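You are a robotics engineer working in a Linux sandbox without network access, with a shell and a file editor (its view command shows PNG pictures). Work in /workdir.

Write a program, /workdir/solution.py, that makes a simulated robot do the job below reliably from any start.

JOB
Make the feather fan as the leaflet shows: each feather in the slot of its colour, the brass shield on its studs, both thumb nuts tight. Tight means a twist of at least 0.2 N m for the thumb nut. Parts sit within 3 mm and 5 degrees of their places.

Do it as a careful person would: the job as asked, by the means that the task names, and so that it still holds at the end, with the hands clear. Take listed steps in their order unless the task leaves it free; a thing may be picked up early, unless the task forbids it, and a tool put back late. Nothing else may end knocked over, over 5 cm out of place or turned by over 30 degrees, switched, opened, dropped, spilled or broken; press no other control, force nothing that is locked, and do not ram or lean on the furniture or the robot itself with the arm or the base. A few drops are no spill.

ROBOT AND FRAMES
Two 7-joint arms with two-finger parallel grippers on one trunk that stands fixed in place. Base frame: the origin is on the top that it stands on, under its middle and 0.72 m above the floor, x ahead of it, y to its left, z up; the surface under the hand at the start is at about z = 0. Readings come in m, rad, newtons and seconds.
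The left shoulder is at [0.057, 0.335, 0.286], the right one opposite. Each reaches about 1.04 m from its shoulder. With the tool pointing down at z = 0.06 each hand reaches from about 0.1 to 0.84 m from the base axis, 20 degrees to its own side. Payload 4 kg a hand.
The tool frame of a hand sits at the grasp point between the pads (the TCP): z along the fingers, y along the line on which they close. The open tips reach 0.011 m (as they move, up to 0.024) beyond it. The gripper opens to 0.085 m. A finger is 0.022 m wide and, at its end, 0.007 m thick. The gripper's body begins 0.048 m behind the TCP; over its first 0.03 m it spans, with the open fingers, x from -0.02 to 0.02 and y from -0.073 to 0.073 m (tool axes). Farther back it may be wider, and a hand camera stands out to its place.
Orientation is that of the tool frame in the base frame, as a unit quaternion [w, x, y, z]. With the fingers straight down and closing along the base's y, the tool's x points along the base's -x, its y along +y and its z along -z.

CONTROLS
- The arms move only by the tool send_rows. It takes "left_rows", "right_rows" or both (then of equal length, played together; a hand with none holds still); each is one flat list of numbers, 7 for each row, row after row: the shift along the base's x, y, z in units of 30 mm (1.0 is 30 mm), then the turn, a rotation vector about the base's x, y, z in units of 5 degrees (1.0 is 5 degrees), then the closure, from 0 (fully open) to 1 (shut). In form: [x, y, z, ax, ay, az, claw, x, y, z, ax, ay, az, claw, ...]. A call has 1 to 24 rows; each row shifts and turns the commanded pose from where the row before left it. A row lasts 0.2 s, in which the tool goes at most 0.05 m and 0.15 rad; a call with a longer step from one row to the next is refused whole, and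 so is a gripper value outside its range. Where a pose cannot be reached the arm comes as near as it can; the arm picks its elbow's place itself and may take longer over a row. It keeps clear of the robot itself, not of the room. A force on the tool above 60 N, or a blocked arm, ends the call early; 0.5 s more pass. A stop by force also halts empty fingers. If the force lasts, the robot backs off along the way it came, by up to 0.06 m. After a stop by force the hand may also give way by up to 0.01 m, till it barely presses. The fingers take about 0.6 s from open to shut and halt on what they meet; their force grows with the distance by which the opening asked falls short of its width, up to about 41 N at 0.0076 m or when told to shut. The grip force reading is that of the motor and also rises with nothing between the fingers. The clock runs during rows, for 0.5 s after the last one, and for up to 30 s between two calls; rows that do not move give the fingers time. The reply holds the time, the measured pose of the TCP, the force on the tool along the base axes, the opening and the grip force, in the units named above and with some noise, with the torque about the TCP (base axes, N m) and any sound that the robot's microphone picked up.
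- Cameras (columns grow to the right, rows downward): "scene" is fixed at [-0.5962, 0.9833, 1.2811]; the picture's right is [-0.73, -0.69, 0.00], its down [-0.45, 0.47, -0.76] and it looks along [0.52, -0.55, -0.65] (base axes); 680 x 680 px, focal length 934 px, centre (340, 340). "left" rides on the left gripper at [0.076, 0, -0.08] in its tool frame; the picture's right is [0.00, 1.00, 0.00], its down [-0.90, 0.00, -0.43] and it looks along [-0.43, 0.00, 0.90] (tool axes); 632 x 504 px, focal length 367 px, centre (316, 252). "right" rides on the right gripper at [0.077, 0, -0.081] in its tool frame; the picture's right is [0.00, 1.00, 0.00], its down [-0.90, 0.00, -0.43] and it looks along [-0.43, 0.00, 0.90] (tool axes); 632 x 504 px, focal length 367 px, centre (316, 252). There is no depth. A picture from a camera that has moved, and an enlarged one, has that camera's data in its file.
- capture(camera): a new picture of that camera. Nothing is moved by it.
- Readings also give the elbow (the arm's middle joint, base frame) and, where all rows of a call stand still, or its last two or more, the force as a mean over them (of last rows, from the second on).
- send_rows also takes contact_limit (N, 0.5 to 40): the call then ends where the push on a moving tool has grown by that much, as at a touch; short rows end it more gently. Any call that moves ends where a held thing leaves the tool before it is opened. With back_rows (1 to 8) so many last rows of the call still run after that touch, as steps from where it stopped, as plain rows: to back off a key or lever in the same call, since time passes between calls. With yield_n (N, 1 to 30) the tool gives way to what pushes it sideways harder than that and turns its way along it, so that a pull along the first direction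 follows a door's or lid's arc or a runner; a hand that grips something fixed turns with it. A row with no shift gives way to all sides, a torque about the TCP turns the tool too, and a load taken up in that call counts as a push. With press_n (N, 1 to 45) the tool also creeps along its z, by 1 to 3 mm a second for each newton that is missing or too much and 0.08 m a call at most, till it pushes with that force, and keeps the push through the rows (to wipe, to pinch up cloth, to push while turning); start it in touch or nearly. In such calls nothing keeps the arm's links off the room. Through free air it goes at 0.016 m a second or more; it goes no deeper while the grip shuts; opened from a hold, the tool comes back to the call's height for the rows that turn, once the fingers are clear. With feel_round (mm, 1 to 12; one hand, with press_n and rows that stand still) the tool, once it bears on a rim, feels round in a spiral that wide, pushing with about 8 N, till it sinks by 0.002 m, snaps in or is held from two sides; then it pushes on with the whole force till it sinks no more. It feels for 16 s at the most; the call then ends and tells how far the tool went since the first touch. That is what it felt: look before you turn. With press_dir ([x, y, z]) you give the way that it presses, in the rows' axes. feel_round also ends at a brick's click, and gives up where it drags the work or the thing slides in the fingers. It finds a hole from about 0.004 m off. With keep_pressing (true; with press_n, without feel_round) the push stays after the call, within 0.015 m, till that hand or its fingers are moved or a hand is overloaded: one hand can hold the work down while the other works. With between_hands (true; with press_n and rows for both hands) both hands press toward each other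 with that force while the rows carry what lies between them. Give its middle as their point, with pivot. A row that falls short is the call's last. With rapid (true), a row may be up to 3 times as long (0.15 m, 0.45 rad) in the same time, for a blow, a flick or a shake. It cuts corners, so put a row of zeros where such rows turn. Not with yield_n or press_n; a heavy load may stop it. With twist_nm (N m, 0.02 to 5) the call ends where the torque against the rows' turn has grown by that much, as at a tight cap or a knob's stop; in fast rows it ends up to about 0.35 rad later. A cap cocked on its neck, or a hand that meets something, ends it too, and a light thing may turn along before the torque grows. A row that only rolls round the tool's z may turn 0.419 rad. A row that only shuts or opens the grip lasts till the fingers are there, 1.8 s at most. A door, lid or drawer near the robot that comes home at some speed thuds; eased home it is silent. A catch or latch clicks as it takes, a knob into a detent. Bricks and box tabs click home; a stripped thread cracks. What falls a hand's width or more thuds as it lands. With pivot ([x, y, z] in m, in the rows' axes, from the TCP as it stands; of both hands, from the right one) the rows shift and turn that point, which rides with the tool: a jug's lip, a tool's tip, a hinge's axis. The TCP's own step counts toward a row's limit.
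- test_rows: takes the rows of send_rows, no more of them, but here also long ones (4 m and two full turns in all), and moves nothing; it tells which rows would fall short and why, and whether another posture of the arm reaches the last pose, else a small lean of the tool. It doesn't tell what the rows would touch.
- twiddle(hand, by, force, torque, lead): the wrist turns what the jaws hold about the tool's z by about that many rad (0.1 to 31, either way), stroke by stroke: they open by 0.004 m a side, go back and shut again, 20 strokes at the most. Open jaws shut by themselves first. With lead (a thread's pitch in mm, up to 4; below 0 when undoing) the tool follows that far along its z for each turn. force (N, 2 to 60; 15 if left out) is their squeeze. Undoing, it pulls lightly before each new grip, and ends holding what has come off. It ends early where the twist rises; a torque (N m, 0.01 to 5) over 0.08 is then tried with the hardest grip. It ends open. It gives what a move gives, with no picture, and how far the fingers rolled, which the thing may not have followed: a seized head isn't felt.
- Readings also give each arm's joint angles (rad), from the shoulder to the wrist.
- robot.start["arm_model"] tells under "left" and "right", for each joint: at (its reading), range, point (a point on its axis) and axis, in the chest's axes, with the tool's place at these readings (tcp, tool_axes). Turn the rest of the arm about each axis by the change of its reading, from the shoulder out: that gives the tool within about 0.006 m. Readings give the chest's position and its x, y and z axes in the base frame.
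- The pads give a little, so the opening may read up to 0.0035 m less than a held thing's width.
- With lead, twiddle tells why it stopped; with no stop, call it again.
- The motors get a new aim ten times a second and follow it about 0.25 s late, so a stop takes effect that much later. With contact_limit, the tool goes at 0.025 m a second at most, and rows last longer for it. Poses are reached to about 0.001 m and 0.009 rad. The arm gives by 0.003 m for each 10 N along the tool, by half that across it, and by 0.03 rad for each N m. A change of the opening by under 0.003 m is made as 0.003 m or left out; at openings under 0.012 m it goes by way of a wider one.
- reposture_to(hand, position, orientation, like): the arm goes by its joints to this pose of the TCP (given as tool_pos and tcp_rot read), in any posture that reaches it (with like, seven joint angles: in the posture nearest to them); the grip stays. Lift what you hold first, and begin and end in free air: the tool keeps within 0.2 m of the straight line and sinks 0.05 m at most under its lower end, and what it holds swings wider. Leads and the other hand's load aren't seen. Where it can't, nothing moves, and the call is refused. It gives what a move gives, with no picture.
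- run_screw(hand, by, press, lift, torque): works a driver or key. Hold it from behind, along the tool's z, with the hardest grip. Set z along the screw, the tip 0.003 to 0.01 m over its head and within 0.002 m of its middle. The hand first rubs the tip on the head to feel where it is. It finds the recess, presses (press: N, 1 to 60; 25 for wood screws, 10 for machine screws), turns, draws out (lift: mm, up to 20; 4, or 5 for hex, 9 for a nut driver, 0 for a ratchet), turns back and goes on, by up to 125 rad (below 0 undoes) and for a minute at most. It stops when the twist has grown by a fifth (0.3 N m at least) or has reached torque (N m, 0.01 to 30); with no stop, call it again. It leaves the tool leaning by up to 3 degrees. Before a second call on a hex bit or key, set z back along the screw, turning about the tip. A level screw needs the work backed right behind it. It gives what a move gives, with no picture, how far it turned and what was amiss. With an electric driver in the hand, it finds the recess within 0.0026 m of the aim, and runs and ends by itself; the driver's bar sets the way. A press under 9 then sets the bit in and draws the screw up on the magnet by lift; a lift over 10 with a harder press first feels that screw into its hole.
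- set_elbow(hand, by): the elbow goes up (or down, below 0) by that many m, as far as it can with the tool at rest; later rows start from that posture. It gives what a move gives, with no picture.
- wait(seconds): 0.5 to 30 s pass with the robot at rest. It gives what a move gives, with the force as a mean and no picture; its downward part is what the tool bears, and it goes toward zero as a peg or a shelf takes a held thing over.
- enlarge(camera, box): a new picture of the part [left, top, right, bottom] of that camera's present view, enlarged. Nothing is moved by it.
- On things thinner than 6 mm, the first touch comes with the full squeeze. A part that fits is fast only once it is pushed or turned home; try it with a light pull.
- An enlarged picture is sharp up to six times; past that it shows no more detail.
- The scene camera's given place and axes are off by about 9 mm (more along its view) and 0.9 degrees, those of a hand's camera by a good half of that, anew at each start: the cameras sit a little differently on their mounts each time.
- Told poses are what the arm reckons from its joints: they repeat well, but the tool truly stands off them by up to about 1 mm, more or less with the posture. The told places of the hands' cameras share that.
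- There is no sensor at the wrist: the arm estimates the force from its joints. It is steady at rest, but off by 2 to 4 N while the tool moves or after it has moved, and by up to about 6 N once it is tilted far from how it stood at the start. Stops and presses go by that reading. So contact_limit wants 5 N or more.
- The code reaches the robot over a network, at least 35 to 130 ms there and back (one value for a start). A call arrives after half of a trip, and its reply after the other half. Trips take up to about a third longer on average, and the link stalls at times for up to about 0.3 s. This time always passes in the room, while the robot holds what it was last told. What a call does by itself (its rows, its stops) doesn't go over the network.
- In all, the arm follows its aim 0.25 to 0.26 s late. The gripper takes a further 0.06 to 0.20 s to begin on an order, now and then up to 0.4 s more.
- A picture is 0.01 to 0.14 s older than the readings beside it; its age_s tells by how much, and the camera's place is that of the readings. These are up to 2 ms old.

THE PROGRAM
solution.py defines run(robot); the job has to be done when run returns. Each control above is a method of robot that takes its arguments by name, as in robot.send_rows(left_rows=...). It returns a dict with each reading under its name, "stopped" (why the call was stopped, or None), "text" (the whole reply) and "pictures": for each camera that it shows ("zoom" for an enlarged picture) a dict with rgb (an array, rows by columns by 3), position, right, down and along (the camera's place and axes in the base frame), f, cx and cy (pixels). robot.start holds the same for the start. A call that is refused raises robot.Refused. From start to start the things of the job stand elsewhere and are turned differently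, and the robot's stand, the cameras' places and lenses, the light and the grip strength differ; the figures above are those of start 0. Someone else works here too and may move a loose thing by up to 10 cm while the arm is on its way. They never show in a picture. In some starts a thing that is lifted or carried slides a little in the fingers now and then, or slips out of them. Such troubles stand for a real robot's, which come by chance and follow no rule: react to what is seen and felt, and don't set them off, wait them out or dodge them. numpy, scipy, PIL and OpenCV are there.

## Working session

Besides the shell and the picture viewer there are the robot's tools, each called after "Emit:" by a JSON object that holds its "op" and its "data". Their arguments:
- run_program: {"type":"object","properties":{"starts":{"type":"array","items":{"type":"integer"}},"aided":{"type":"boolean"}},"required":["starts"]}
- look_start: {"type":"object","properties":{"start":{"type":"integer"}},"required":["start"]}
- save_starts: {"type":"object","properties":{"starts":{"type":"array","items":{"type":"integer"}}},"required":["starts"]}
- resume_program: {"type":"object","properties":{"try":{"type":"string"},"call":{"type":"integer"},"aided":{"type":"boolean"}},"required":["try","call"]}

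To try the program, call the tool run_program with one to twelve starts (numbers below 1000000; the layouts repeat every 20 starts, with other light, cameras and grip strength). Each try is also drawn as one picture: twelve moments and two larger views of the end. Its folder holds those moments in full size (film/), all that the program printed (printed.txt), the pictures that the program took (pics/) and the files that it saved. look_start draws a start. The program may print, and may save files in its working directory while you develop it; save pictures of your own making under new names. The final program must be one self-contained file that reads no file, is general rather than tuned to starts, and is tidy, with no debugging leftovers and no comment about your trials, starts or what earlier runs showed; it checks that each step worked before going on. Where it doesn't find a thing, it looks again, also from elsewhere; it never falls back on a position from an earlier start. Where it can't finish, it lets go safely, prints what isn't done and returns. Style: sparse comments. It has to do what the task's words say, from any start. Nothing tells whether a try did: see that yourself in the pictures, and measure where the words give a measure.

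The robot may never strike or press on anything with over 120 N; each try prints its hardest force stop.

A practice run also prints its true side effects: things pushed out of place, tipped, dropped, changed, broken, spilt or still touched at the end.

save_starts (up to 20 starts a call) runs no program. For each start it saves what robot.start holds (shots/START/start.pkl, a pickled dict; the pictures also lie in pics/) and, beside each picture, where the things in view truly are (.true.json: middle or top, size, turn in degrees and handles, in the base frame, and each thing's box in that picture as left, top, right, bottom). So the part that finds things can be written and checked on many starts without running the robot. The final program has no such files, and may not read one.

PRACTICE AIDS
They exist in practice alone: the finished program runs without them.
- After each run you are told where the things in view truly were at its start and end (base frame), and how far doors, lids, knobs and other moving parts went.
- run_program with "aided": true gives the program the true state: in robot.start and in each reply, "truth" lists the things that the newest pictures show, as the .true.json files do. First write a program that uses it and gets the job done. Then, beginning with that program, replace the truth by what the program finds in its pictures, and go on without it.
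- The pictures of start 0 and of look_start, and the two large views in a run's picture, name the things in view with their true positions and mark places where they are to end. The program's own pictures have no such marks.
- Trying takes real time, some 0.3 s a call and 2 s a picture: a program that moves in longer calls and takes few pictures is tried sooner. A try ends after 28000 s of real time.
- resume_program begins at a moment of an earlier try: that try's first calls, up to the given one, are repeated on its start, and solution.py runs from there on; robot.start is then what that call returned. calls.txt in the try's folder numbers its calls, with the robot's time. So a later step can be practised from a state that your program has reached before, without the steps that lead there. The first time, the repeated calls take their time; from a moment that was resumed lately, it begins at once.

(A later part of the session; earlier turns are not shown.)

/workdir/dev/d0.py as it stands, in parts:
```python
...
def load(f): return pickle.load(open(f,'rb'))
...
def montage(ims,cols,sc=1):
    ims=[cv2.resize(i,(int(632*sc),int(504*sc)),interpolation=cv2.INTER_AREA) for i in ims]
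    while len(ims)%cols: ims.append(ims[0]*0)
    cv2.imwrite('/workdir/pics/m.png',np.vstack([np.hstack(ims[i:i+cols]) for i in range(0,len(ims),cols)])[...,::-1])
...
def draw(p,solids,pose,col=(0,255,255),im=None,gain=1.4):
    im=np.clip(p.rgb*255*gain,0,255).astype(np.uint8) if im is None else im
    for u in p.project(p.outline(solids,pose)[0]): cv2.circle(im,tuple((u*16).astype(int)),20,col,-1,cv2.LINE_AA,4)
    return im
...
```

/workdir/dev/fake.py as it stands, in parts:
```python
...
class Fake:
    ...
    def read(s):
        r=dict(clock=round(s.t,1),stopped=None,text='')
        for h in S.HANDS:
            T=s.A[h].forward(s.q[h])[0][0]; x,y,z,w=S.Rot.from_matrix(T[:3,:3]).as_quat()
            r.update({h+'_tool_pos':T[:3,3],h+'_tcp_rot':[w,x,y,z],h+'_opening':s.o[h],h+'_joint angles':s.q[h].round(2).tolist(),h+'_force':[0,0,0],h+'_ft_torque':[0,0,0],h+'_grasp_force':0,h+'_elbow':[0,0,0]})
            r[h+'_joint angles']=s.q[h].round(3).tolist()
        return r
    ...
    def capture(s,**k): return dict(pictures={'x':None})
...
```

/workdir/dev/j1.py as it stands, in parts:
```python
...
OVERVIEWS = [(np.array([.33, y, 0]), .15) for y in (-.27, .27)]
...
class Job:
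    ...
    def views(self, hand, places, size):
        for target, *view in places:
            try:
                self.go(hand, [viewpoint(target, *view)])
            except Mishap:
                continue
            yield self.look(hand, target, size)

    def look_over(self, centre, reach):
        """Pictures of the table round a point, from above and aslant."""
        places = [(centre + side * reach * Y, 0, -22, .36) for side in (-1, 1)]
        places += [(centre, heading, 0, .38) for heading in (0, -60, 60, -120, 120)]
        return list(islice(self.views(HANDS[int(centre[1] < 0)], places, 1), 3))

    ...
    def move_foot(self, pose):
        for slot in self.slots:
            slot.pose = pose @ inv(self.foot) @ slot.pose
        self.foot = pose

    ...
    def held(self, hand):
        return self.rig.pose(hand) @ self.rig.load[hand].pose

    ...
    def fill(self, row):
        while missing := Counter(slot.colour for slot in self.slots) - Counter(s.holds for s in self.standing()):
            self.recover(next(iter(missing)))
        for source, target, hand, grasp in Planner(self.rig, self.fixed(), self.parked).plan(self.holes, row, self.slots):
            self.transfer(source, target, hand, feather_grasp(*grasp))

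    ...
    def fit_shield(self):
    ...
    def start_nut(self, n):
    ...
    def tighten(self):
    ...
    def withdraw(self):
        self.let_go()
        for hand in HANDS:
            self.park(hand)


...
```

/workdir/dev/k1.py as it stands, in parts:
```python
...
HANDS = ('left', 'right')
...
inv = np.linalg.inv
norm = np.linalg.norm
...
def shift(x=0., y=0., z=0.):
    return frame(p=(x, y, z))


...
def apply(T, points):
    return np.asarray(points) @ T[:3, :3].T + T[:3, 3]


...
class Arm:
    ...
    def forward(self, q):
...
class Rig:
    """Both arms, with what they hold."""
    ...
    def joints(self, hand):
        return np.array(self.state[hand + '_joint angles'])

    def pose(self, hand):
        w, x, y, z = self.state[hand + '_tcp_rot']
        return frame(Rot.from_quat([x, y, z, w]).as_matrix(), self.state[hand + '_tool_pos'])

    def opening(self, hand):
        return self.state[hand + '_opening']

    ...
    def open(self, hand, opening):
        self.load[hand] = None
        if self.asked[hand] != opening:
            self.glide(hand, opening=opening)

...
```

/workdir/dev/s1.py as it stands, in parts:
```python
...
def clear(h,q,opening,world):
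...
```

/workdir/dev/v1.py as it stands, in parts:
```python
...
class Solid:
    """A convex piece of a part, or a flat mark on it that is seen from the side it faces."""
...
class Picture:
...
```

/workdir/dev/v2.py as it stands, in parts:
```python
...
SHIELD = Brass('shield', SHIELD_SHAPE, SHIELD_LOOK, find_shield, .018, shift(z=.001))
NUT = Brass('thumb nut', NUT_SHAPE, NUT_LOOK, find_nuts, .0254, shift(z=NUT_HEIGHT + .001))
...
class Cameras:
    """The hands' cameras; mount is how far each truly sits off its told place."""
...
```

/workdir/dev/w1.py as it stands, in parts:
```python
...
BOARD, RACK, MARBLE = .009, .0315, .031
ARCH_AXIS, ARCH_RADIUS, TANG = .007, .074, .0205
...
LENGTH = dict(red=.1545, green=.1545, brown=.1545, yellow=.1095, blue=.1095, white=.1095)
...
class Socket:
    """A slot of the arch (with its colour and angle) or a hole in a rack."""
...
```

```bash
cd /workdir/dev; cat > log.py <<'E'


# ======== dev only
import pickle, time, sys, os, traceback
np.set_printoptions(precision=1, suppress=True, linewidth=220)
LOG=open('log.txt','w',buffering=1); T0=time.time(); DEV=dict(n=0,truth=[],job=None,calls=0)
def clock(): return DEV['job'].rig.state['clock'] if DEV['job'] else 0
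def log(*a): print('%6.1f'%clock(),*a,file=LOG)
def vec(T): return np.r_[T[:3,3]*1000,np.degrees(Rot.from_matrix(T[:3,:3]).as_rotvec())]
def callers():
    f=sys._getframe(2); out=[]
    while f and len(out)<2:
        if not f.f_code.co_name.startswith(('<','w_')): out.append(f.f_code.co_name)
        f=f.f_back
    return '<'.join(out)
_align=align
def align(pictures,solids,pose,spread,pivot=None,trust=.3):
    out,seen=_align(pictures,solids,pose,spread,pivot,trust); who=callers(); DEV['n']+=1
    P=pose if pivot is None else pivot
    log('   align %d'%DEV['n'],who,'%.2f'%seen,vec(inv(P)@out@inv(pose)@P))
    ps=[dict(jpg=cv2.imencode('.jpg',np.uint8(np.clip(p.rgb*220,0,255)),[1,96])[1],clear=cv2.imencode('.png',p.clear)[1],pose=p.pose,told=p.told,f=p.f,centre=p.centre,hand=p.hand) for p in pictures]
    pickle.dump(dict(ps=ps,solids=[(s.points,s.paint,s.facing) for s in solids],pose=pose,spread=spread,pivot=pivot,out=out,seen=seen,who=who,truth=DEV['truth']),open('a%04d.pkl'%DEV['n'],'wb'))
    return out,seen
_search=search
def search(pictures,probes,poses,spread,n):
    r=_search(pictures,probes,poses,spread,n); log('   search',callers(),probes[0][1],[('%.2f'%s,*vec(T)[:3].round().astype(int).tolist()) for s,T in r]); return r
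class Spy:
    def __init__(s,r): s.r=r; s.start=r.start; s.Refused=r.Refused
    def __getattr__(s,name):
        def w_call(**k):
            DEV['calls']+=1
            try: r=getattr(s.r,name)(**k)
            except s.r.Refused as e:
                log('   REFUSED',name,e,np.round(k.get('like',0),2).tolist(),DEV['job'].rig.joints(k['hand']).round(2).tolist() if 'hand' in k else ''); raise
            if r.get('pictures') and r.get('truth'): DEV['truth']=r['truth']
            if r.get('stopped'):
                h=k.get('hand') or ('left' if 'left_rows' in k else 'right')
                log('   stop',{a:b for a,b in k.items() if a in('contact_limit','twist_nm','feel_round')},r['stopped'][:90],'F',r[h+'_force'],'o',r[h+'_opening'])
            return r
        return w_call
def wrap(cls,name,before=None,after=None):
    f=getattr(cls,name)
    def w_f(self,*a,**k):
        if before: before(self,*a,**k)
        try: r=f(self,*a,**k)
        except Mishap as e:
            if not getattr(e,'told',0): e.told=1; log('MISHAP',name,e,[self.rig.opening(h) for h in HANDS] if hasattr(self,'rig') else '')
            raise
        if after: after(self,r,*a,**k)
        return r
    setattr(cls,name,w_f)
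def where(s): return s.angle if s.colour else (s.pose[:2,3]*1000).round().tolist()
def off_truth(colour,T):
    c=apply(T,[0,0,(LENGTH[colour]-TANG)/2]); ts=[t for t in DEV['truth'] if t['name']==colour+' feather']
    if not ts: return 'unseen'
    t=min(ts,key=lambda t:norm(t['centre']-c)); return 'true-est %s yaw %s tilt %s'%(T[:3,:3].T@(t['centre']-c)*1000,t['yaw'],t['tilt'])
def gr(G): z=G[:3,2]; return int(round(np.degrees(np.arctan2(z[1],z[0])))),int(round(np.degrees(np.arccos(-z[2]))))
wrap(Job,'transfer',lambda j,s,t,h,g:log('##',s.holds,where(s),'->',where(t),h,gr(g),'call',DEV['calls'],'real %d'%(time.time()-T0)))
wrap(Job,'sight_socket',None,lambda j,r,h,c,s:log('   held',off_truth(c,j.held(h)),'o',j.rig.opening(h)))
wrap(Job,'insert',None,lambda j,r,h,c,s:log('   IN u=%.1f'%((inv(r)@j.held(h))[2,3]*1000)))
wrap(Job,'deliver',None,lambda j,r,h,c,s,g:log('   DONE',off_truth(c,s.pose)))
wrap(Job,'survey',None,lambda j,r:log('SURVEY foot',vec(j.foot),[vec(j.cameras.mount[h]) for h in HANDS],[(s.holds,*where(s)) for s in j.holes],vec(j.holes[0].pose),{k:[vec(T) for T in v] for k,v in j.loose.items()}))
wrap(Job,'examine',None,lambda j,r,c,p:log('   examined',vec(r[0]),off_truth(c,r[0])))
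wrap(Job,'seize_feather',None,lambda j,r,h,c,p:log('   seized',h,gr(inv(j.rig.load[h].pose)),j.rig.opening(h),j.rig.state[h+'_grasp_force']))
wrap(Job,'fetch',None,lambda j,r,k,*a:log('   fetched',k.name,r[0],gr(r[1]),j.rig.opening(r[0])))
wrap(Job,'sight_nut',None,lambda j,r,h,a:log('   nut gap %.1f'%(r*1000),[(t['centre'],t['yaw'],t['tilt']) for t in DEV['truth'] if 'nut' in t['name'] and norm(t['centre'][:2]-a[:2,3])<.03]))
wrap(Job,'feel_round',None,lambda j,r,h:log('   felt',vec(j.held(h))))
for nm in 'recover pick_up adopt let_go set_down follow_foot fit_shield start_nut tighten fill'.split():
    wrap(Job,nm,lambda j,*a,nm=nm:log('#',nm,'call',DEV['calls'],'real %d'%(time.time()-T0)))
for nm in 'draw sight_collar go'.split(): wrap(Job,nm)
_route=Rig.route
def w_route(self,hand,goal,world):
    r=_route(self,hand,goal,world)
    if self.load[hand] or r is None:
        qs=None if r is None else np.vstack([self.joints(hand),r])
        log('   route',hand,None if r is None else (len(r),'%.2f m'%sum(norm(np.diff(self.arms[hand].forward(np.linspace(a,b,12))[0][:,:3,3],axis=0),axis=1).sum() for a,b in zip(qs,qs[1:])),'%.1f rad'%np.abs(np.diff(qs,axis=0)).max(1).sum()))
    return r
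Rig.route=w_route
_init=Job.__init__
def w_init(self,robot): _init(self,robot); DEV['job']=self
Job.__init__=w_init
_run=run
def final(robot):
    j=DEV['job']; truth={}
    for cam in ('scene',)+HANDS:
        for t in robot.capture(camera=cam).get('truth') or []: truth[t['name'],tuple(t['centre'])]=t
    DEV['truth']=list(truth.values())
    for s in j.slots: log('END',s.angle,s.colour,off_truth(s.colour,s.pose))
    log('END',[(t['name'],t['centre'],t['yaw'],t['tilt']) for t in truth.values() if 'feather' not in t['name'] or 'leaflet' in t['name']])
def run(robot):
    log(os.getcwd()); robot=Spy(robot)
    try: (globals().get('experiment') or _run)(robot); final(robot)
    except Exception: log(traceback.format_exc()); print(traceback.format_exc()[-400:])
    log('real %d'%(time.time()-T0))
E
cat > build.sh <<'E'
#!/bin/sh
# build.sh [extra dev files]: without arguments gives the final program
cd /workdir/dev; cat k1.py w1.py v1.py v2.py j0.py j1.py "$@" > /workdir/solution.py; python -m pyflakes /workdir/solution.py 2>/dev/null; python -c "import ast;ast.parse(open('/workdir/solution.py').read())"; wc -l /workdir/solution.py
E
chmod +x build.sh; ./build.sh log.py
cat > dry.py <<'E'
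"""Dry run of the motions with ideal perception."""
import os; os.environ['OMP_NUM_THREADS']='1';os.environ['OPENBLAS_NUM_THREADS']='1'
import sys,time,numpy as np
os.makedirs('/tmp/f',exist_ok=True); os.chdir('/tmp/f')
sys.path[:0]=['/workdir','/workdir/dev']; import solution as S; from fake import Fake
from solution import *
class F2(Fake):
    want=.0117
    def send_rows(s,**k):
        r=Fake.send_rows(s,**k)
        for h in HANDS:
            if h+'_rows' in k: s.o[h]=max(.085*(1-k[h+'_rows'][-1]),s.want if k[h+'_rows'][-1]==1 else 0)
        return s.read()
class P:
    def __init__(s,h): s.hand=h
    def hide(s,*a): return s
def make(n):
    r=F2(n); S.Cameras.take=lambda self,h,*a,**k:P(h); S.align=lambda ps,so,pose,*a:(pose,.6)
    j=Job(Spy(r))
    return r,j
def know(j):
    j.move_foot(shift(.31,.085)); j.loose={SHIELD.name:[shift(.209,-.29,.017)],NUT.name:[shift(.215,y,.022) for y in (.27,.34)]}
    j.holes=[Socket(shift(x,y,RACK),holds=c) for x,y,c in [(.3,.265,'brown'),(.3,.327,'red'),(.3,.389,'red'),(.38,.295,'brown'),(.38,.357,'green'),(.38,.419,'green'),(.3,-.235,'blue'),(.3,-.297,'yellow'),(.3,-.359,'blue'),(.38,-.265,'yellow'),(.38,-.327,'white')]]
    j.surveyed=True
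if __name__=='__main__':
    r,j=make(int(sys.argv[1])); t=time.time()
    print([len(j.look_over(*o)) for o in OVERVIEWS],r.t)
    top=np.array([.337,.085,.075])
    for h in HANDS: print(h,[len(list(j.views(h,[(top,*v,.27)],.2))) for v in ((0,-22),(0,12),(-50,0),(50,0),(-90,0),(90,0))],r.t)
    know(j)
    for row in j.rows: j.fill(row); print(r.t,time.time()-t)
    r.want=.018; j.fit_shield(); r.want=.0254; j.sight_nut=lambda *a:0.
    for n in (0,1): j.start_nut(n); j.tighten()
    j.withdraw(); print(r.t,time.time()-t)
E
python dry.py 0 2>&1 | tail -20; grep -E "##|route|fetched|MISHAP" /tmp/f/log.txt | cut -c1-100
```

```text
1490 /workdir/solution.py
[3, 3] 52.06550042456099
left [1, 1, 1, 1, 1, 1] 86.75521853075415
right [1, 1, 1, 1, 1, 1] 127.54115617815492
280.4650988567938 17.50879192352295
580.9417998626411 66.24862766265869
795.5348559419099 79.84644770622253
 127.5 ## red [300.0, 389.0] -> -40 left (-75, 42) call 29 real 9
 147.8    route left (2, '0.59 m', '1.4 rad')
 163.6 ## green [380.0, 357.0] -> -24 left (-165, 30) call 46 real 13
 176.9    route left (2, '0.37 m', '1.0 rad')
 191.3 ## brown [380.0, 295.0] -> -8 left (-165, 30) call 61 real 14
 201.6    route left (1, '0.25 m', '0.5 rad')
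 214.1 ## brown [300.0, 265.0] -> 8 left (-165, 30) call 74 real 15
 223.4    route left (1, '0.17 m', '0.3 rad')
 235.3 ## green [380.0, 419.0] -> 24 left (-105, 42) call 87 real 15
 245.7    route left (1, '0.27 m', '0.4 rad')
 258.0 ## red [300.0, 327.0] -> 40 left (-165, 30) call 101 real 16
 268.4    route left (1, '0.14 m', '0.4 rad')
 280.5 ## yellow [380.0, -265.0] -> [380.0, 419.0] left (-105, 42) call 115 real 30
 293.6    route left (2, '0.73 m', '1.5 rad')
 309.4 ## yellow [380.0, 419.0] -> 32 right (45, 35) call 130 real 31
 329.4    route right (2, '0.25 m', '0.8 rad')
 343.1 ## blue [300.0, -235.0] -> [380.0, 357.0] left (-165, 30) call 148 real 35
 371.1    route left (2, '0.63 m', '1.0 rad')
 385.6 ## blue [380.0, 357.0] -> 16 right (15, 25) call 167 real 39
 404.4    route right (2, '0.38 m', '0.8 rad')
 418.1 ## yellow [300.0, -297.0] -> -32 left (-45, 35) call 184 real 45
 441.8    route left (1, '0.29 m', '0.6 rad')
 454.4 ## white [380.0, -327.0] -> [380.0, -265.0] right (165, 30) call 200 real 50
 472.4    route right (1, '0.06 m', '0.1 rad')
 483.7 ## white [380.0, -265.0] -> 0 left (15, 25) call 215 real 51
 501.6    route left (2, '0.38 m', '1.3 rad')
 517.0 ## blue [300.0, -359.0] -> [300.0, 265.0] left (-105, 42) call 232 real 58
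 532.6    route left (2, '0.84 m', '1.3 rad')
 548.0 ## blue [300.0, 265.0] -> -16 right (15, 35) call 246 real 60
 566.2    route right (2, '0.25 m', '1.1 rad')
 608.2    fetched shield left (-30, 8) 0.018
 608.2    route left (2, '0.36 m', '1.0 rad')
 653.0    fetched thumb nut right (30, 8) 0.0254
 653.0    route right (2, '0.22 m', '0.7 rad')
 725.4    fetched thumb nut right (60, 8) 0.0254
 725.4    route right (1, '0.13 m', '0.5 rad')
```

Emit:
{"op": "run_program", "data": {"starts": [1,4,5,8], "aided": true}}

```text
start 1: the program ran to its end; ended at 563 s after 180 calls; force stops 0; side effects: none; picture: runs/018_start1/film.png
truly, at the start (base frame, m): marble fan foot middle [0.31, 0.085, 0.045], turned -90.0 degrees; red feather middle [0.3, 0.389, 0.098], turned -90.0 degrees; green feather middle [0.38, 0.419, 0.098], turned -90.0 degrees; brown feather middle [0.3, 0.265, 0.098], turned -90.0 degrees; brown feather middle [0.38, 0.295, 0.098], turned -90.0 degrees; green feather middle [0.38, 0.357, 0.098], turned -90.0 degrees; red feather middle [0.3, 0.327, 0.098], turned -90.0 degrees; yellow feather middle [0.38, -0.265, 0.076], turned -90.0 degrees; blue feather middle [0.3, -0.235, 0.076], turned -90.0 degrees; white feather middle [0.38, -0.327, 0.076], turned -90.0 degrees; blue feather middle [0.3, -0.359, 0.076], turned -90.0 degrees; yellow feather middle [0.3, -0.297, 0.076], turned -90.0 degrees; brass shield middle [0.215, -0.29, 0.044], turned -90.0 degrees; thumb nut middle [0.215, 0.27, 0.016], turned -90.0 degrees; thumb nut middle [0.215, 0.34, 0.016], turned -90.0 degrees; feather fan leaflet middle [0.606, -0.312, 0.133], turned -90.0 degrees
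truly, at the end (base frame, m): marble fan foot middle [0.31, 0.085, 0.045], turned -90.0 degrees; red feather middle [0.646, 0.049, 0.005], turned 125.0 degrees; green feather middle [0.38, 0.419, 0.098], turned -90.0 degrees; brown feather middle [0.3, 0.265, 0.098], turned -90.0 degrees; brown feather middle [0.38, 0.295, 0.098], turned -90.0 degrees; green feather middle [0.38, 0.357, 0.098], turned -90.0 degrees; red feather middle [0.3, 0.327, 0.098], turned -90.0 degrees; yellow feather middle [0.38, -0.265, 0.076], turned -90.0 degrees; blue feather middle [0.3, -0.235, 0.076], turned -90.0 degrees; white feather middle [0.38, -0.327, 0.076], turned -90.0 degrees; blue feather middle [0.3, -0.359, 0.076], turned -90.0 degrees; yellow feather middle [0.3, -0.297, 0.076], turned -90.0 degrees; brass shield middle [0.215, -0.29, 0.044], turned -90.0 degrees; thumb nut middle [0.215, 0.27, 0.016], turned -90.0 degrees; thumb nut middle [0.215, 0.34, 0.016], turned -90.0 degrees; blue duster middle [0.587, 0.42, 0.018], its own corners [[0.578, 0.432, 0.001], [0.553, 0.339, 0.001], [0.671, 0.401, 0.001], [0.606, 0.533, 0.001]], 28% lying open
the part slipped in the left hand
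the red feather lies out of reach
the red feather lies out of reach
the red feather lies out of reach
the red feather lies out of reach
the red feather lies out of reach
Not done: the long feathers, the short feathers, the shield, putting on the first thumb nut, tightening the first thumb nut, putting on the second thumb nut, tightening the second thumb nut
 line 1488, in run
    try: (globals().get('experiment') or _run)(robot); final(robot)
                                                       ~~~~~^^^^^^^
  File "solution.py", line 1485, in final
    log('END',[(t['name'],t['centre'],t['yaw'],t['tilt']) for t in truth.values() if 'feather' not in t['name'] or 'leaflet' in t['name']])
                                      ~^^^^^^^
KeyError: 'yaw'

start 4: the program ran to its end; ended at 473 s after 159 calls; force stops 0; side effects: none; picture: runs/018_start4/film.png
truly, at the start (base frame, m): marble fan foot middle [0.31, 0.085, 0.045], turned -90.0 degrees; red feather middle [0.3, 0.389, 0.098], turned -90.0 degrees; green feather middle [0.38, 0.419, 0.098], turned -90.0 degrees; brown feather middle [0.3, 0.265, 0.098], turned -90.0 degrees; brown feather middle [0.38, 0.295, 0.098], turned -90.0 degrees; green feather middle [0.38, 0.357, 0.098], turned -90.0 degrees; red feather middle [0.3, 0.327, 0.098], turned -90.0 degrees; yellow feather middle [0.38, -0.265, 0.076], turned -90.0 degrees; blue feather middle [0.3, -0.235, 0.076], turned -90.0 degrees; white feather middle [0.38, -0.327, 0.076], turned -90.0 degrees; blue feather middle [0.3, -0.359, 0.076], turned -90.0 degrees; yellow feather middle [0.3, -0.297, 0.076], turned -90.0 degrees; brass shield middle [0.215, -0.29, 0.044], turned -90.0 degrees; thumb nut middle [0.215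, 0.27, 0.016], turned -90.0 degrees; thumb nut middle [0.215, 0.34, 0.016], turned -90.0 degrees; blue duster middle [0.587, 0.42, 0.018], its own corners [[0.578, 0.432, 0.001], [0.553, 0.339, 0.001], [0.671, 0.401, 0.001], [0.606, 0.533, 0.001]], 28% lying open
truly, at the end (base frame, m): marble fan foot middle [0.31, 0.085, 0.045], turned -90.0 degrees; red feather middle [0.358, -0.009, 0.111], turned -90.0 degrees; green feather middle [0.38, 0.419, 0.098], turned -90.0 degrees; brown feather middle [0.3, 0.265, 0.098], turned -90.0 degrees; brown feather middle [0.38, 0.295, 0.098], turned -90.0 degrees; green feather middle [0.38, 0.357, 0.098], turned -90.0 degrees; red feather middle [0.3, 0.327, 0.098], turned -90.0 degrees; yellow feather middle [0.38, -0.265, 0.076], turned -90.0 degrees; blue feather middle [0.3, -0.235, 0.076], turned -90.0 degrees; white feather middle [0.38, -0.327, 0.076], turned -90.0 degrees; blue feather middle [0.3, -0.359, 0.076], turned -90.0 degrees; yellow feather middle [0.3, -0.297, 0.076], turned -90.0 degrees; brass shield middle [0.215, -0.29, 0.044], turned -90.0 degrees; thumb nut middle [0.215, 0.27, 0.016], turned -90.0 degrees; thumb nut middle [0.215, 0.34, 0.016], turned -90.0 degrees; blue duster middle [0.587, 0.42, 0.018], its own corners [[0.578, 0.432, 0.001], [0.553, 0.339, 0.001], [0.671, 0.401, 0.001], [0.606, 0.533, 0.001]], 28% lying open
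the green feather is not where it should be
the green feather is not where it should be
the green feather is not where it should be
the green feather is not where it should be
the green feather is not where it should be
the green feather is not where it should be
Not done: the long feathers, the short feathers, the shield, putting on the first thumb nut, tightening the first thumb nut, putting on the second thumb nut, tightening the second thumb nut
 line 1488, in run
    try: (globals().get('experiment') or _run)(robot); final(robot)
                                                       ~~~~~^^^^^^^
  File "solution.py", line 1485, in final
    log('END',[(t['name'],t['centre'],t['yaw'],t['tilt']) for t in truth.values() if 'feather' not in t['name'] or 'leaflet' in t['name']])
                                      ~^^^^^^^
KeyError: 'yaw'

start 5: the program ran to its end; ended at 715 s after 201 calls; force stops 0; side effects: none; picture: runs/018_start5/film.png
truly, at the start (base frame, m): marble fan foot middle [0.31, 0.085, 0.045], turned -90.0 degrees; red feather middle [0.3, 0.389, 0.098], turned -90.0 degrees; green feather middle [0.38, 0.419, 0.098], turned -90.0 degrees; brown feather middle [0.3, 0.265, 0.098], turned -90.0 degrees; brown feather middle [0.38, 0.295, 0.098], turned -90.0 degrees; green feather middle [0.38, 0.357, 0.098], turned -90.0 degrees; red feather middle [0.3, 0.327, 0.098], turned -90.0 degrees; yellow feather middle [0.38, -0.265, 0.076], turned -90.0 degrees; blue feather middle [0.3, -0.235, 0.076], turned -90.0 degrees; white feather middle [0.38, -0.327, 0.076], turned -90.0 degrees; blue feather middle [0.3, -0.359, 0.076], turned -90.0 degrees; yellow feather middle [0.3, -0.297, 0.076], turned -90.0 degrees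; brass shield middle [0.215, -0.29, 0.044], turned -90.0 degrees; thumb nut middle [0.215, 0.27, 0.016], turned -90.0 degrees; thumb nut middle [0.215, 0.34, 0.016], turned -90.0 degrees; feather fan leaflet middle [0.595, -0.3, 0.133], turned -90.0 degrees
truly, at the end (base frame, m): marble fan foot middle [0.31, 0.085, 0.045], turned -90.0 degrees; red feather middle [0.358, -0.009, 0.111], turned -90.0 degrees; green feather middle [0.38, 0.419, 0.098], turned -90.0 degrees; brown feather middle [0.3, 0.265, 0.098], turned -90.0 degrees; brown feather middle [0.38, 0.295, 0.098], turned -90.0 degrees; green feather middle [0.38, 0.357, 0.098], turned -90.0 degrees; red feather middle [0.3, 0.327, 0.098], turned -90.0 degrees; yellow feather middle [0.38, -0.265, 0.076], turned -90.0 degrees; blue feather middle [0.3, -0.235, 0.076], turned -90.0 degrees; white feather middle [0.38, -0.327, 0.076], turned -90.0 degrees; blue feather middle [0.3, -0.359, 0.076], turned -90.0 degrees; yellow feather middle [0.3, -0.297, 0.076], turned -90.0 degrees; brass shield middle [0.215, -0.29, 0.044], turned -90.0 degrees; thumb nut middle [0.215, 0.27, 0.016], turned -90.0 degrees; thumb nut middle [0.215, 0.34, 0.016], turned -90.0 degrees; blue duster middle [0.587, 0.42, 0.018], its own corners [[0.578, 0.432, 0.001], [0.553, 0.339, 0.001], [0.671, 0.401, 0.001], [0.606, 0.533, 0.001]], 28% lying open
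the green feather is not where it should be
the green feather is not where it should be
the green feather is not where it should be
the green feather is not where it should be
the green feather is not where it should be
the green feather is not where it should be
Not done: the long feathers, the short feathers, the shield, putting on the first thumb nut, tightening the first thumb nut, putting on the second thumb nut, tightening the second thumb nut
 line 1488, in run
    try: (globals().get('experiment') or _run)(robot); final(robot)
                                                       ~~~~~^^^^^^^
  File "solution.py", line 1485, in final
    log('END',[(t['name'],t['centre'],t['yaw'],t['tilt']) for t in truth.values() if 'feather' not in t['name'] or 'leaflet' in t['name']])
                                      ~^^^^^^^
KeyError: 'yaw'

start 8: the program ran to its end; ended at 610 s after 189 calls; force stops 0; side effects: none; picture: runs/018_start8/film.png
truly, at the start (base frame, m): marble fan foot middle [0.31, 0.085, 0.045], turned -90.0 degrees; red feather middle [0.3, 0.389, 0.098], turned -90.0 degrees; green feather middle [0.38, 0.419, 0.098], turned -90.0 degrees; brown feather middle [0.3, 0.265, 0.098], turned -90.0 degrees; brown feather middle [0.38, 0.295, 0.098], turned -90.0 degrees; green feather middle [0.38, 0.357, 0.098], turned -90.0 degrees; red feather middle [0.3, 0.327, 0.098], turned -90.0 degrees; yellow feather middle [0.38, -0.265, 0.076], turned -90.0 degrees; blue feather middle [0.3, -0.235, 0.076], turned -90.0 degrees; white feather middle [0.38, -0.327, 0.076], turned -90.0 degrees; blue feather middle [0.3, -0.359, 0.076], turned -90.0 degrees; yellow feather middle [0.3, -0.297, 0.076], turned -90.0 degrees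; brass shield middle [0.215, -0.29, 0.044], turned -90.0 degrees; thumb nut middle [0.215, 0.27, 0.016], turned -90.0 degrees; thumb nut middle [0.215, 0.34, 0.016], turned -90.0 degrees; feather fan leaflet middle [0.595, -0.3, 0.133], turned -90.0 degrees
truly, at the end (base frame, m): marble fan foot middle [0.31, 0.085, 0.045], turned -90.0 degrees; red feather middle [0.358, -0.009, 0.111], turned -90.0 degrees; green feather middle [0.38, 0.419, 0.098], turned -90.0 degrees; brown feather middle [0.3, 0.265, 0.098], turned -90.0 degrees; brown feather middle [0.38, 0.295, 0.098], turned -90.0 degrees; green feather middle [0.38, 0.357, 0.098], turned -90.0 degrees; red feather middle [0.3, 0.327, 0.098], turned -90.0 degrees; yellow feather middle [0.38, -0.265, 0.076], turned -90.0 degrees; blue feather middle [0.3, -0.235, 0.076], turned -90.0 degrees; white feather middle [0.38, -0.327, 0.076], turned -90.0 degrees; blue feather middle [0.3, -0.359, 0.076], turned -90.0 degrees; yellow feather middle [0.3, -0.297, 0.076], turned -90.0 degrees; brass shield middle [0.215, -0.29, 0.044], turned -90.0 degrees; thumb nut middle [0.215, 0.27, 0.016], turned -90.0 degrees; thumb nut middle [0.215, 0.34, 0.016], turned -90.0 degrees; blue duster middle [0.587, 0.42, 0.018], its own corners [[0.578, 0.432, 0.001], [0.553, 0.339, 0.001], [0.671, 0.401, 0.001], [0.606, 0.533, 0.001]], 28% lying open
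the green feather is not where it should be
the green feather is not where it should be
the green feather is not where it should be
the green feather is not where it should be
the green feather is not where it should be
the green feather is not where it should be
Not done: the long feathers, the short feathers, the shield, putting on the first thumb nut, tightening the first thumb nut, putting on the second thumb nut, tightening the second thumb nut
 line 1488, in run
    try: (globals().get('experiment') or _run)(robot); final(robot)
                                                       ~~~~~^^^^^^^
  File "solution.py", line 1485, in final
    log('END',[(t['name'],t['centre'],t['yaw'],t['tilt']) for t in truth.values() if 'feather' not in t['name'] or 'leaflet' in t['name']])
                                      ~^^^^^^^
KeyError: 'yaw'
```

```bash
cd /workdir
head -75 runs/018_start4/log.txt | cut -c1-230; echo; grep -A28 "##" runs/018_start1/log.txt | cut -c1-200 | head -40
```

```text
   0.0 /workdir/runs/018_start4
  49.7    search find_foot<sight_dots green [('0.20', 290, -347, 8)]
  49.7    search find_foot<sight_dots green [('0.73', 311, 87, 0)]
  49.7    align 1 sight_dots<survey 0.40 [-0.1 -0.6  0.2  0.2 -0.2  0.1]
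  49.7    search find_foot<sight_dots green [('0.44', 547, -269, 5)]
  49.7    align 2 sight_dots<survey 0.17 [ 0.3  0.7  5.3 -0.1  0.1  0. ]
  49.7    search find_foot<sight_dots green [('0.90', 315, 85, -1)]
  49.7    align 3 sight_dots<survey 0.45 [ 0.1  0.1  0.1 -0.  -0.1  0. ]
  49.7    search find_foot<sight_dots green [('0.29', 426, 398, 6)]
  49.7    search find_foot<sight_dots green [('0.69', 315, 86, 2)]
  49.7    align 4 sight_dots<survey 0.39 [-0.2 -0.1 -0.1 -0.1 -0.3  0.1]
  54.3    search find_foot<sight_dots green [('0.94', 317, 86, -3)]
  54.3    align 5 sight_dots<survey 0.50 [-1.2 -0.5  1.2 -0.2 -0.2  0.3]
  57.2    search find_foot<sight_dots green [('0.98', 319, 86, -2)]
  57.2    align 6 sight_dots<survey 0.55 [-2.7 -0.1  2.3  0.  -1.   0.2]
  62.5    search find_foot<sight_dots green [('0.97', 313, 82, 2)]
  62.5    align 7 sight_dots<survey 0.54 [ 0.5 -0.3 -0.4 -0.4 -0.3  0.8]
  67.7    search find_foot<sight_dots green [('0.99', 314, 92, -3)]
  67.7    align 8 sight_dots<survey 0.52 [-1.1 -1.9  2.3  0.6 -0.4  0. ]
  83.2    search find_foot<sight_dots green [('0.95', 311, 86, 2)]
  83.2    align 9 sight_dots<survey 0.54 [-1.1 -0.8  0.7 -0.1 -0.1  0.1]
  87.0    search find_foot<sight_dots green [('0.97', 311, 86, 0)]
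  87.0    align 10 sight_dots<survey 0.58 [-2.1 -0.5  2.  -0.1 -0.9  0. ]
  89.5    search find_foot<sight_dots green [('0.98', 311, 85, 2)]
  89.5    align 11 sight_dots<survey 0.56 [-1.   0.4  0.7 -0.4 -0.2  0.8]
  95.2    search find_foot<sight_dots green [('0.99', 311, 87, -1)]
  95.2    align 12 sight_dots<survey 0.54 [-1.2 -2.   3.   0.5 -0.3 -0.1]
  95.2    search find_standing<survey red [('0.86', 298, 390, 32), ('0.85', 301, 325, 32), ('0.41', 372, 437, 32), ('0.39', 375, 337, 32)]
  95.2    search find_standing<survey green [('0.68', 377, 417, 32), ('0.57', 379, 358, 32), ('0.46', 399, 410, 32), ('0.44', 400, 430, 32)]
  95.2    search find_standing<survey brown [('0.88', 301, 262, 32), ('0.87', 377, 296, 32), ('0.54', 298, 371, 32), ('0.50', 299, 309, 32)]
  95.2    search find_standing<survey yellow [('0.82', 378, -263, 32), ('0.80', 299, -298, 32), ('0.41', 394, -299, 32), ('0.41', 204, -287, 32)]
  95.2    search find_standing<survey blue [('0.88', 299, -236, 32), ('0.87', 301, -359, 32), ('0.55', 539, 448, 32), ('0.48', 495, 375, 32)]
  95.2    search find_standing<survey white [('0.87', 380, -329, 32), ('0.57', 393, 436, 32), ('0.52', 385, 418, 32), ('0.51', 544, -95, 32)]
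  95.2    search find_shield<seek brass [('0.61', 208, -291, 19), ('0.51', 221, -291, 11)]
  95.2    search find_nuts<seek brass [('0.69', 214, 270, 24), ('0.69', 215, 340, 23), ('0.52', 530, -402, 47), ('0.48', 202, -223, 20)]
  95.2 SURVEY foot [309.6  84.4   0.    0.    0.    0.4] [array([-1.9, -3. , -2.3,  0.6,  0.2, -0.2]), array([-1.8,  1.3,  2.2,  0.5,  0.3, -0.3])] [('red', 298.0, 390.0), ('red', 301.0, 325.0), ('green', 377.0, 417.0), ('brown', 
  95.2 # fill call 36 real 105
  95.2 # recover call 36 real 105
 111.2    search find_standing<recover green [('0.27', 644, -231, 32), ('0.26', 630, -316, 32), ('0.20', 354, 69, 32), ('0.19', 472, 14, 32)]
 111.2    search find_feather<recover green [('0.38', 521, -91, 74), ('0.37', 543, -89, 45), ('0.37', 546, -87, 38), ('0.36', 548, -82, 28)]
 142.1    search find_standing<recover green [('0.83', 379, 358, 32), ('0.49', 396, 352, 32), ('0.45', 479, 416, 32), ('0.43', 431, 435, 32)]
 142.1    search find_feather<recover green [('0.63', 478, 421, 25), ('0.62', 390, 348, 89), ('0.62', 446, 427, 32), ('0.59', 615, 460, 10)]
 142.1 # adopt call 49 real 153
 142.1 ## red [298.0, 390.0] -> -40 left (-105, 42) call 49 real 163
 164.4    align 13 sight_collar<transfer 0.46 [ 2.2 -1.9 -0.5  0.   0.   0. ]
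 167.8    seized left (-105, 42) 0.0115 21.4
 170.9    route left (3, '0.54 m', '1.9 rad')
 182.9    align 14 refit<insert 0.56 [ 1.6 -0.3 -0.4 -0.4  2.4  0.1]
 184.8    align 15 refit<insert 0.57 [-0.1 -0.3 -0.4 -0.1  0.1 -0. ]
 184.8    align 16 sight_socket<insert 0.38 [-0.2  0.2  0.3  0.   0.   0. ]
 184.8    held true-est [-0.2 -0.7 -0.5] yaw -89.0 tilt 40 o 0.0115
 189.9    IN u=-0.5
 194.5    align 17 sight_collar<deliver 0.50 [-0.6 -0.2 -1.1 -0.   0.  -0. ]
 194.5    DONE true-est [-1.4 -4.9 -1.1] yaw -90.0 tilt 44
 194.5 ## green [377.0, 417.0] -> -24 left (-165, 30) call 70 real 238
 201.8    align 18 sight_collar<transfer 0.26 [ 3.1  1.6 -0.3  0.   0.   0. ]
 201.8 MISHAP sight_collar the green feather is not where it should be [0.0195, 0.0853]
 201.8 # let_go call 73 real 245
 205.9 # follow_foot call 75 real 249
 215.8    search find_foot<sight_dots green [('0.91', 309, 85, 0)]
 215.8    align 19 sight_dots<follow_foot 0.52 [ 0.1  0.   0.   0.  -0.1  0.1]
 215.8 # fill call 78 real 258
 215.8 # recover call 78 real 258
 236.8    search find_standing<recover green [('0.84', 378, 418, 32), ('0.43', 372, 357, 32), ('0.32', 476, 427, 32), ('0.31', 469, 288, 32)]
 236.8    search find_feather<recover green [('0.48', 489, 438, -9), ('0.46', 425, 435, 40), ('0.46', 499, 435, -10), ('0.45', 426, 435, 66)]
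 236.8 # adopt call 85 real 281
 236.8 ## green [377.0, 417.0] -> -24 left (-165, 30) call 85 real 288
 254.8    align 20 sight_collar<transfer 0.29 [ 3.   1.4 -0.3  0.   0.   0. ]
 254.8 MISHAP sight_collar the green feather is not where it should be [0.0195, 0.0853]
 254.8 # let_go call 89 real 307
 258.9 # follow_foot call 91 real 311
 268.7    search find_foot<sight_dots green [('0.92', 310, 85, 0)]
 268.7    align 21 sight_dots<follow_foot 0.52 [-0.3 -0.1  0.3 -0.1 -0.3  0.1]
 268.7 # fill call 94 real 320
 268.7 # recover call 94 real 320

 142.3 ## red [300.0, 391.0] -> -40 left (-75, 42) call 48 real 170
 165.4    align 13 sight_collar<transfer 0.35 [ 0.3 -1.3 -0.4  0.   0.  -0. ]
 169.1    seized left (-75, 42) 0.0116 43.4
 172.3    route left (3, '0.93 m', '2.3 rad')
 180.1    REFUSED reposture_to it found no way there; nothing moved [0.29, 0.53, -0.92, 1.88, -2.43, -0.96, -0.18] [-0.61, 0.41, -0.69, 2.13, -1.22, 0.53, -0.41]
 180.1    REFUSED reposture_to it found no way there; nothing moved [-0.16, 0.47, -0.81, 2.0, -1.83, -0.21, -0.29] [-0.61, 0.41, -0.69, 2.13, -1.22, 0.53, -0.41]
 182.1    stop {} stopped (left hand): the held thing left the tool; the commanded pose is now the measured  F [1.3, -0.8, -1.0] o 0.0
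 182.9 MISHAP go the part slipped in the left hand [0.0, 0.0851]
 182.9 # let_go call 62 real 220
 183.9 # follow_foot call 63 real 221
 196.6    search find_foot<sight_dots green [('0.95', 312, 85, -1)]
 196.6    align 14 sight_dots<follow_foot 0.55 [-0.  -0.   0.3  0.1 -0.2 -0.4]
 196.6 # fill call 66 real 234
 196.6 # recover call 66 real 234
 204.3 MISHAP go the left arm finds no way to [0.6 0.  0.3] [0.016, 0.0851]
 231.9    search find_standing<recover red [('0.45', 594, 49, 32), ('0.43', 582, 39, 32), ('0.41', 649, 80, 32), ('0.41', 607, 38, 32)]
 231.9    search find_feather<recover red [('1.13', 696, 92, 18), ('1.12', 699, 92, 13), ('1.11', 686, 97, 31), ('1.09', 699, 90, 13)]
 231.9 MISHAP go the left arm finds no way to [0.7 0.1 0.2] [0.016, 0.0851]
 247.1    search examine<recover red [('1.13', 701, 87, 11)]
 247.1    align 15 examine<recover 0.57 [ 3.3  0.2 -1.  -0.5  0.   1.6]
 247.1    align 16 examine<recover 0.57 [ 0.1  0.  -0.   0.  -0.1 -0.2]
 247.1    examined [ 701.9   88.     8.1  109.7   30.9 -102.1] true-est [-0.3 -0.8  1.2] yaw 125.0 tilt 92
 247.1 # pick_up call 82 real 287
 247.1 MISHAP pick_up the red feather lies out of reach [0.016, 0.0851]
 247.1 # let_go call 82 real 288
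 248.6 # follow_foot call 83 real 289
 270.8    search find_foot<sight_dots green [('0.95', 312, 85, -1)]
 270.8    align 17 sight_dots<follow_foot 0.54 [-0.2 -0.1  0.1 -0.  -0.1  0.1]
 270.8 # fill call 88 real 312
```

```bash
cd /workdir/dev; cat >> d0.py <<'E'
def rec(f):
    r=load(f); ps=[]
    for d in r['ps']:
        p=Picture.__new__(Picture); p.rgb=np.float32(cv2.imdecode(d['jpg'],1))/220; p.clear=cv2.imdecode(d['clear'],0); p.maps={}
        for k in ('pose','told','f','centre','hand'): setattr(p,k,d[k])
        ps.append(p)
    r['ps']=ps; r['solids']=[Solid(*s) for s in r['solids']]; r['f']=f; return r
def show(rs,cols=4,sc=.6,gain=1.1):
    ims=[]
    for r in rs:
        for p in r['ps'][:3]:
            im=np.clip(p.rgb*255*gain*(.55+.45*p.clear[...,None]),0,255).astype(np.uint8)
            im=draw(p,r['solids'],r['out'],im=im); cv2.putText(im,'%s %s %.2f'%(r['f'][20:].replace('.pkl','').replace('tart',''),r['who'][:14],r['seen']),(4,22),0,.7,(255,255,0),2); ims.append(im)
    montage(ims,cols,sc)
def recs(run,*ns): return [rec('/workdir/runs/%s/a%04d.pkl'%(run,n)) for n in ns]
E
python - <<'E'
from d0 import *
show(recs('018_start4',13,14,16,17,18)+recs('018_start1',13)+recs('018_start5',18)+recs('018_start8',18))
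E
grep -h -E "find_standing<survey (green|white)|<seek" ../runs/018_*/log.txt | cut -c10-170; ls ../runs/018_start4/pics | grep png | head -14 | tr '\n' ' '
```

```text
 search find_standing<survey green [('0.70', 376, 418, 32), ('0.56', 380, 359, 32), ('0.50', 398, 408, 32), ('0.48', 478, 415, 32)]
 search find_standing<survey white [('0.83', 380, -330, 32), ('0.59', 394, 437, 32), ('0.50', 541, -104, 32), ('0.50', 453, 304, 32)]
 search find_shield<seek brass [('0.59', 209, -290, 21), ('0.50', 222, -290, 6)]
 search find_nuts<seek brass [('0.64', 214, 271, 23), ('0.62', 214, 341, 22), ('0.53', 541, -417, 46), ('0.51', 527, -288, 44)]
 search find_standing<survey green [('0.68', 377, 417, 32), ('0.57', 379, 358, 32), ('0.46', 399, 410, 32), ('0.44', 400, 430, 32)]
 search find_standing<survey white [('0.87', 380, -329, 32), ('0.57', 393, 436, 32), ('0.52', 385, 418, 32), ('0.51', 544, -95, 32)]
 search find_shield<seek brass [('0.61', 208, -291, 19), ('0.51', 221, -291, 11)]
 search find_nuts<seek brass [('0.69', 214, 270, 24), ('0.69', 215, 340, 23), ('0.52', 530, -402, 47), ('0.48', 202, -223, 20)]
 search find_standing<survey green [('0.63', 376, 418, 32), ('0.53', 380, 358, 32), ('0.45', 399, 411, 32), ('0.42', 401, 431, 32)]
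 search find_standing<survey white [('0.88', 379, -329, 32), ('0.55', 538, -309, 32), ('0.55', 395, 436, 32), ('0.53', 386, 418, 32)]
 search find_shield<seek brass [('0.58', 210, -289, 20), ('0.46', 222, -290, 14)]
 search find_nuts<seek brass [('0.62', 215, 270, 23), ('0.60', 215, 339, 13), ('0.52', 530, -402, 46), ('0.48', 203, -358, 21)]
 search find_standing<survey green [('0.77', 378, 418, 32), ('0.57', 378, 358, 32), ('0.48', 397, 410, 32), ('0.46', 400, 432, 32)]
 search find_standing<survey white [('0.86', 379, -328, 32), ('0.58', 483, -131, 32), ('0.54', 537, -308, 32), ('0.52', 385, 419, 32)]
 search find_shield<seek brass [('0.67', 209, -290, 21), ('0.50', 219, -290, 12)]
 search find_nuts<seek brass [('0.67', 216, 269, 22), ('0.66', 215, 339, 23), ('0.51', 532, -405, 44), ('0.51', 202, -359, 20)]
000_left.png 000_right.png 000_scene.png 005_right.png 008_right.png 010_right.png 015_left.png 017_left.png 020_left.png 022_zoom.png 025_zoom.png 029_zoom.png 033_zoom.png 038_zoom.png 
```

View /workdir/pics/m.png

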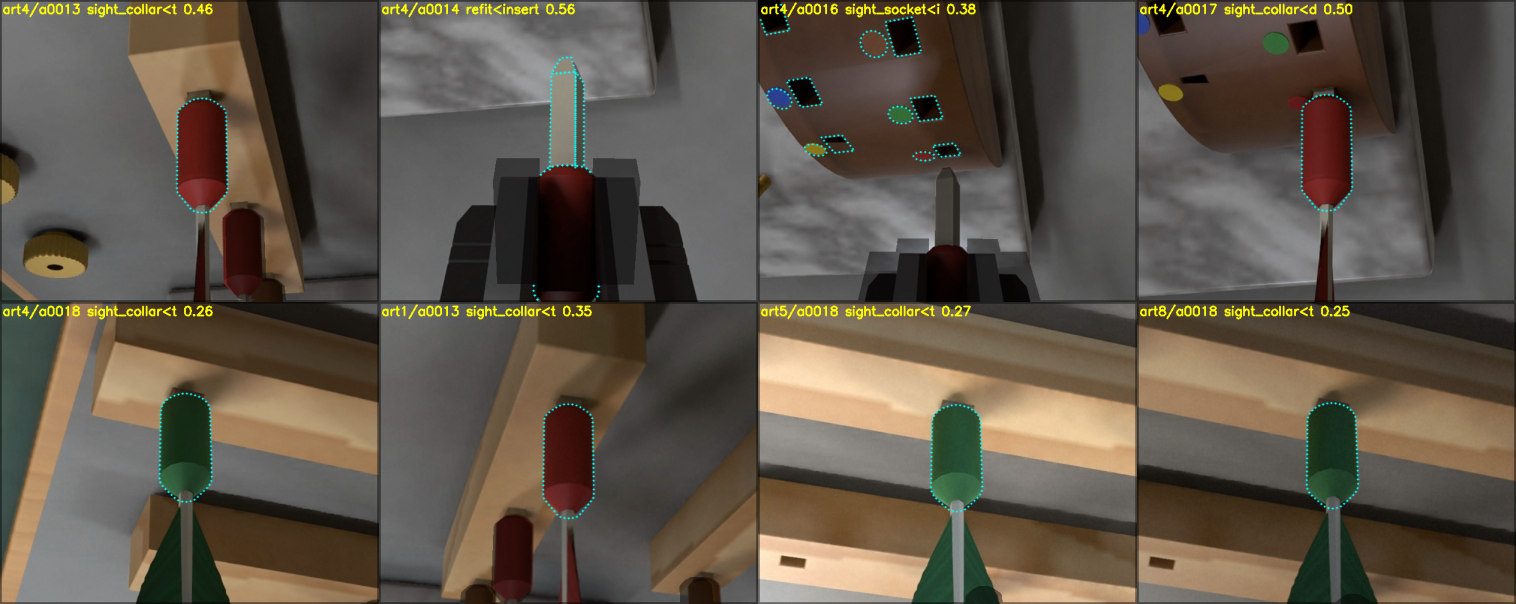

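```bash
cd /workdir/dev; python - <<'E'
import cv2,numpy as np
ims=[cv2.imread('/workdir/runs/018_start4/pics/%s.png'%n) for n in '005_right 008_right 010_right 015_left 017_left 020_left'.split()]
cv2.imwrite('/workdir/pics/m2.png',cv2.resize(np.vstack([np.hstack(ims[:3]),np.hstack(ims[3:])]),None,fx=.8,fy=.8,interpolation=cv2.INTER_AREA))
E
cat ../runs/018_start4/pics/005_right.json | head -c 500
```

```text
{"position": [0.3076, -0.4198, 0.3618], "right": [0.0001, 1.0, -0.0061], "down": [0.9982, 0.0002, 0.0605], "along": [0.0605, -0.006, -0.9982], "f": 367.1, "cx": 316.0, "cy": 252.0, "age_s": 0.046}
```

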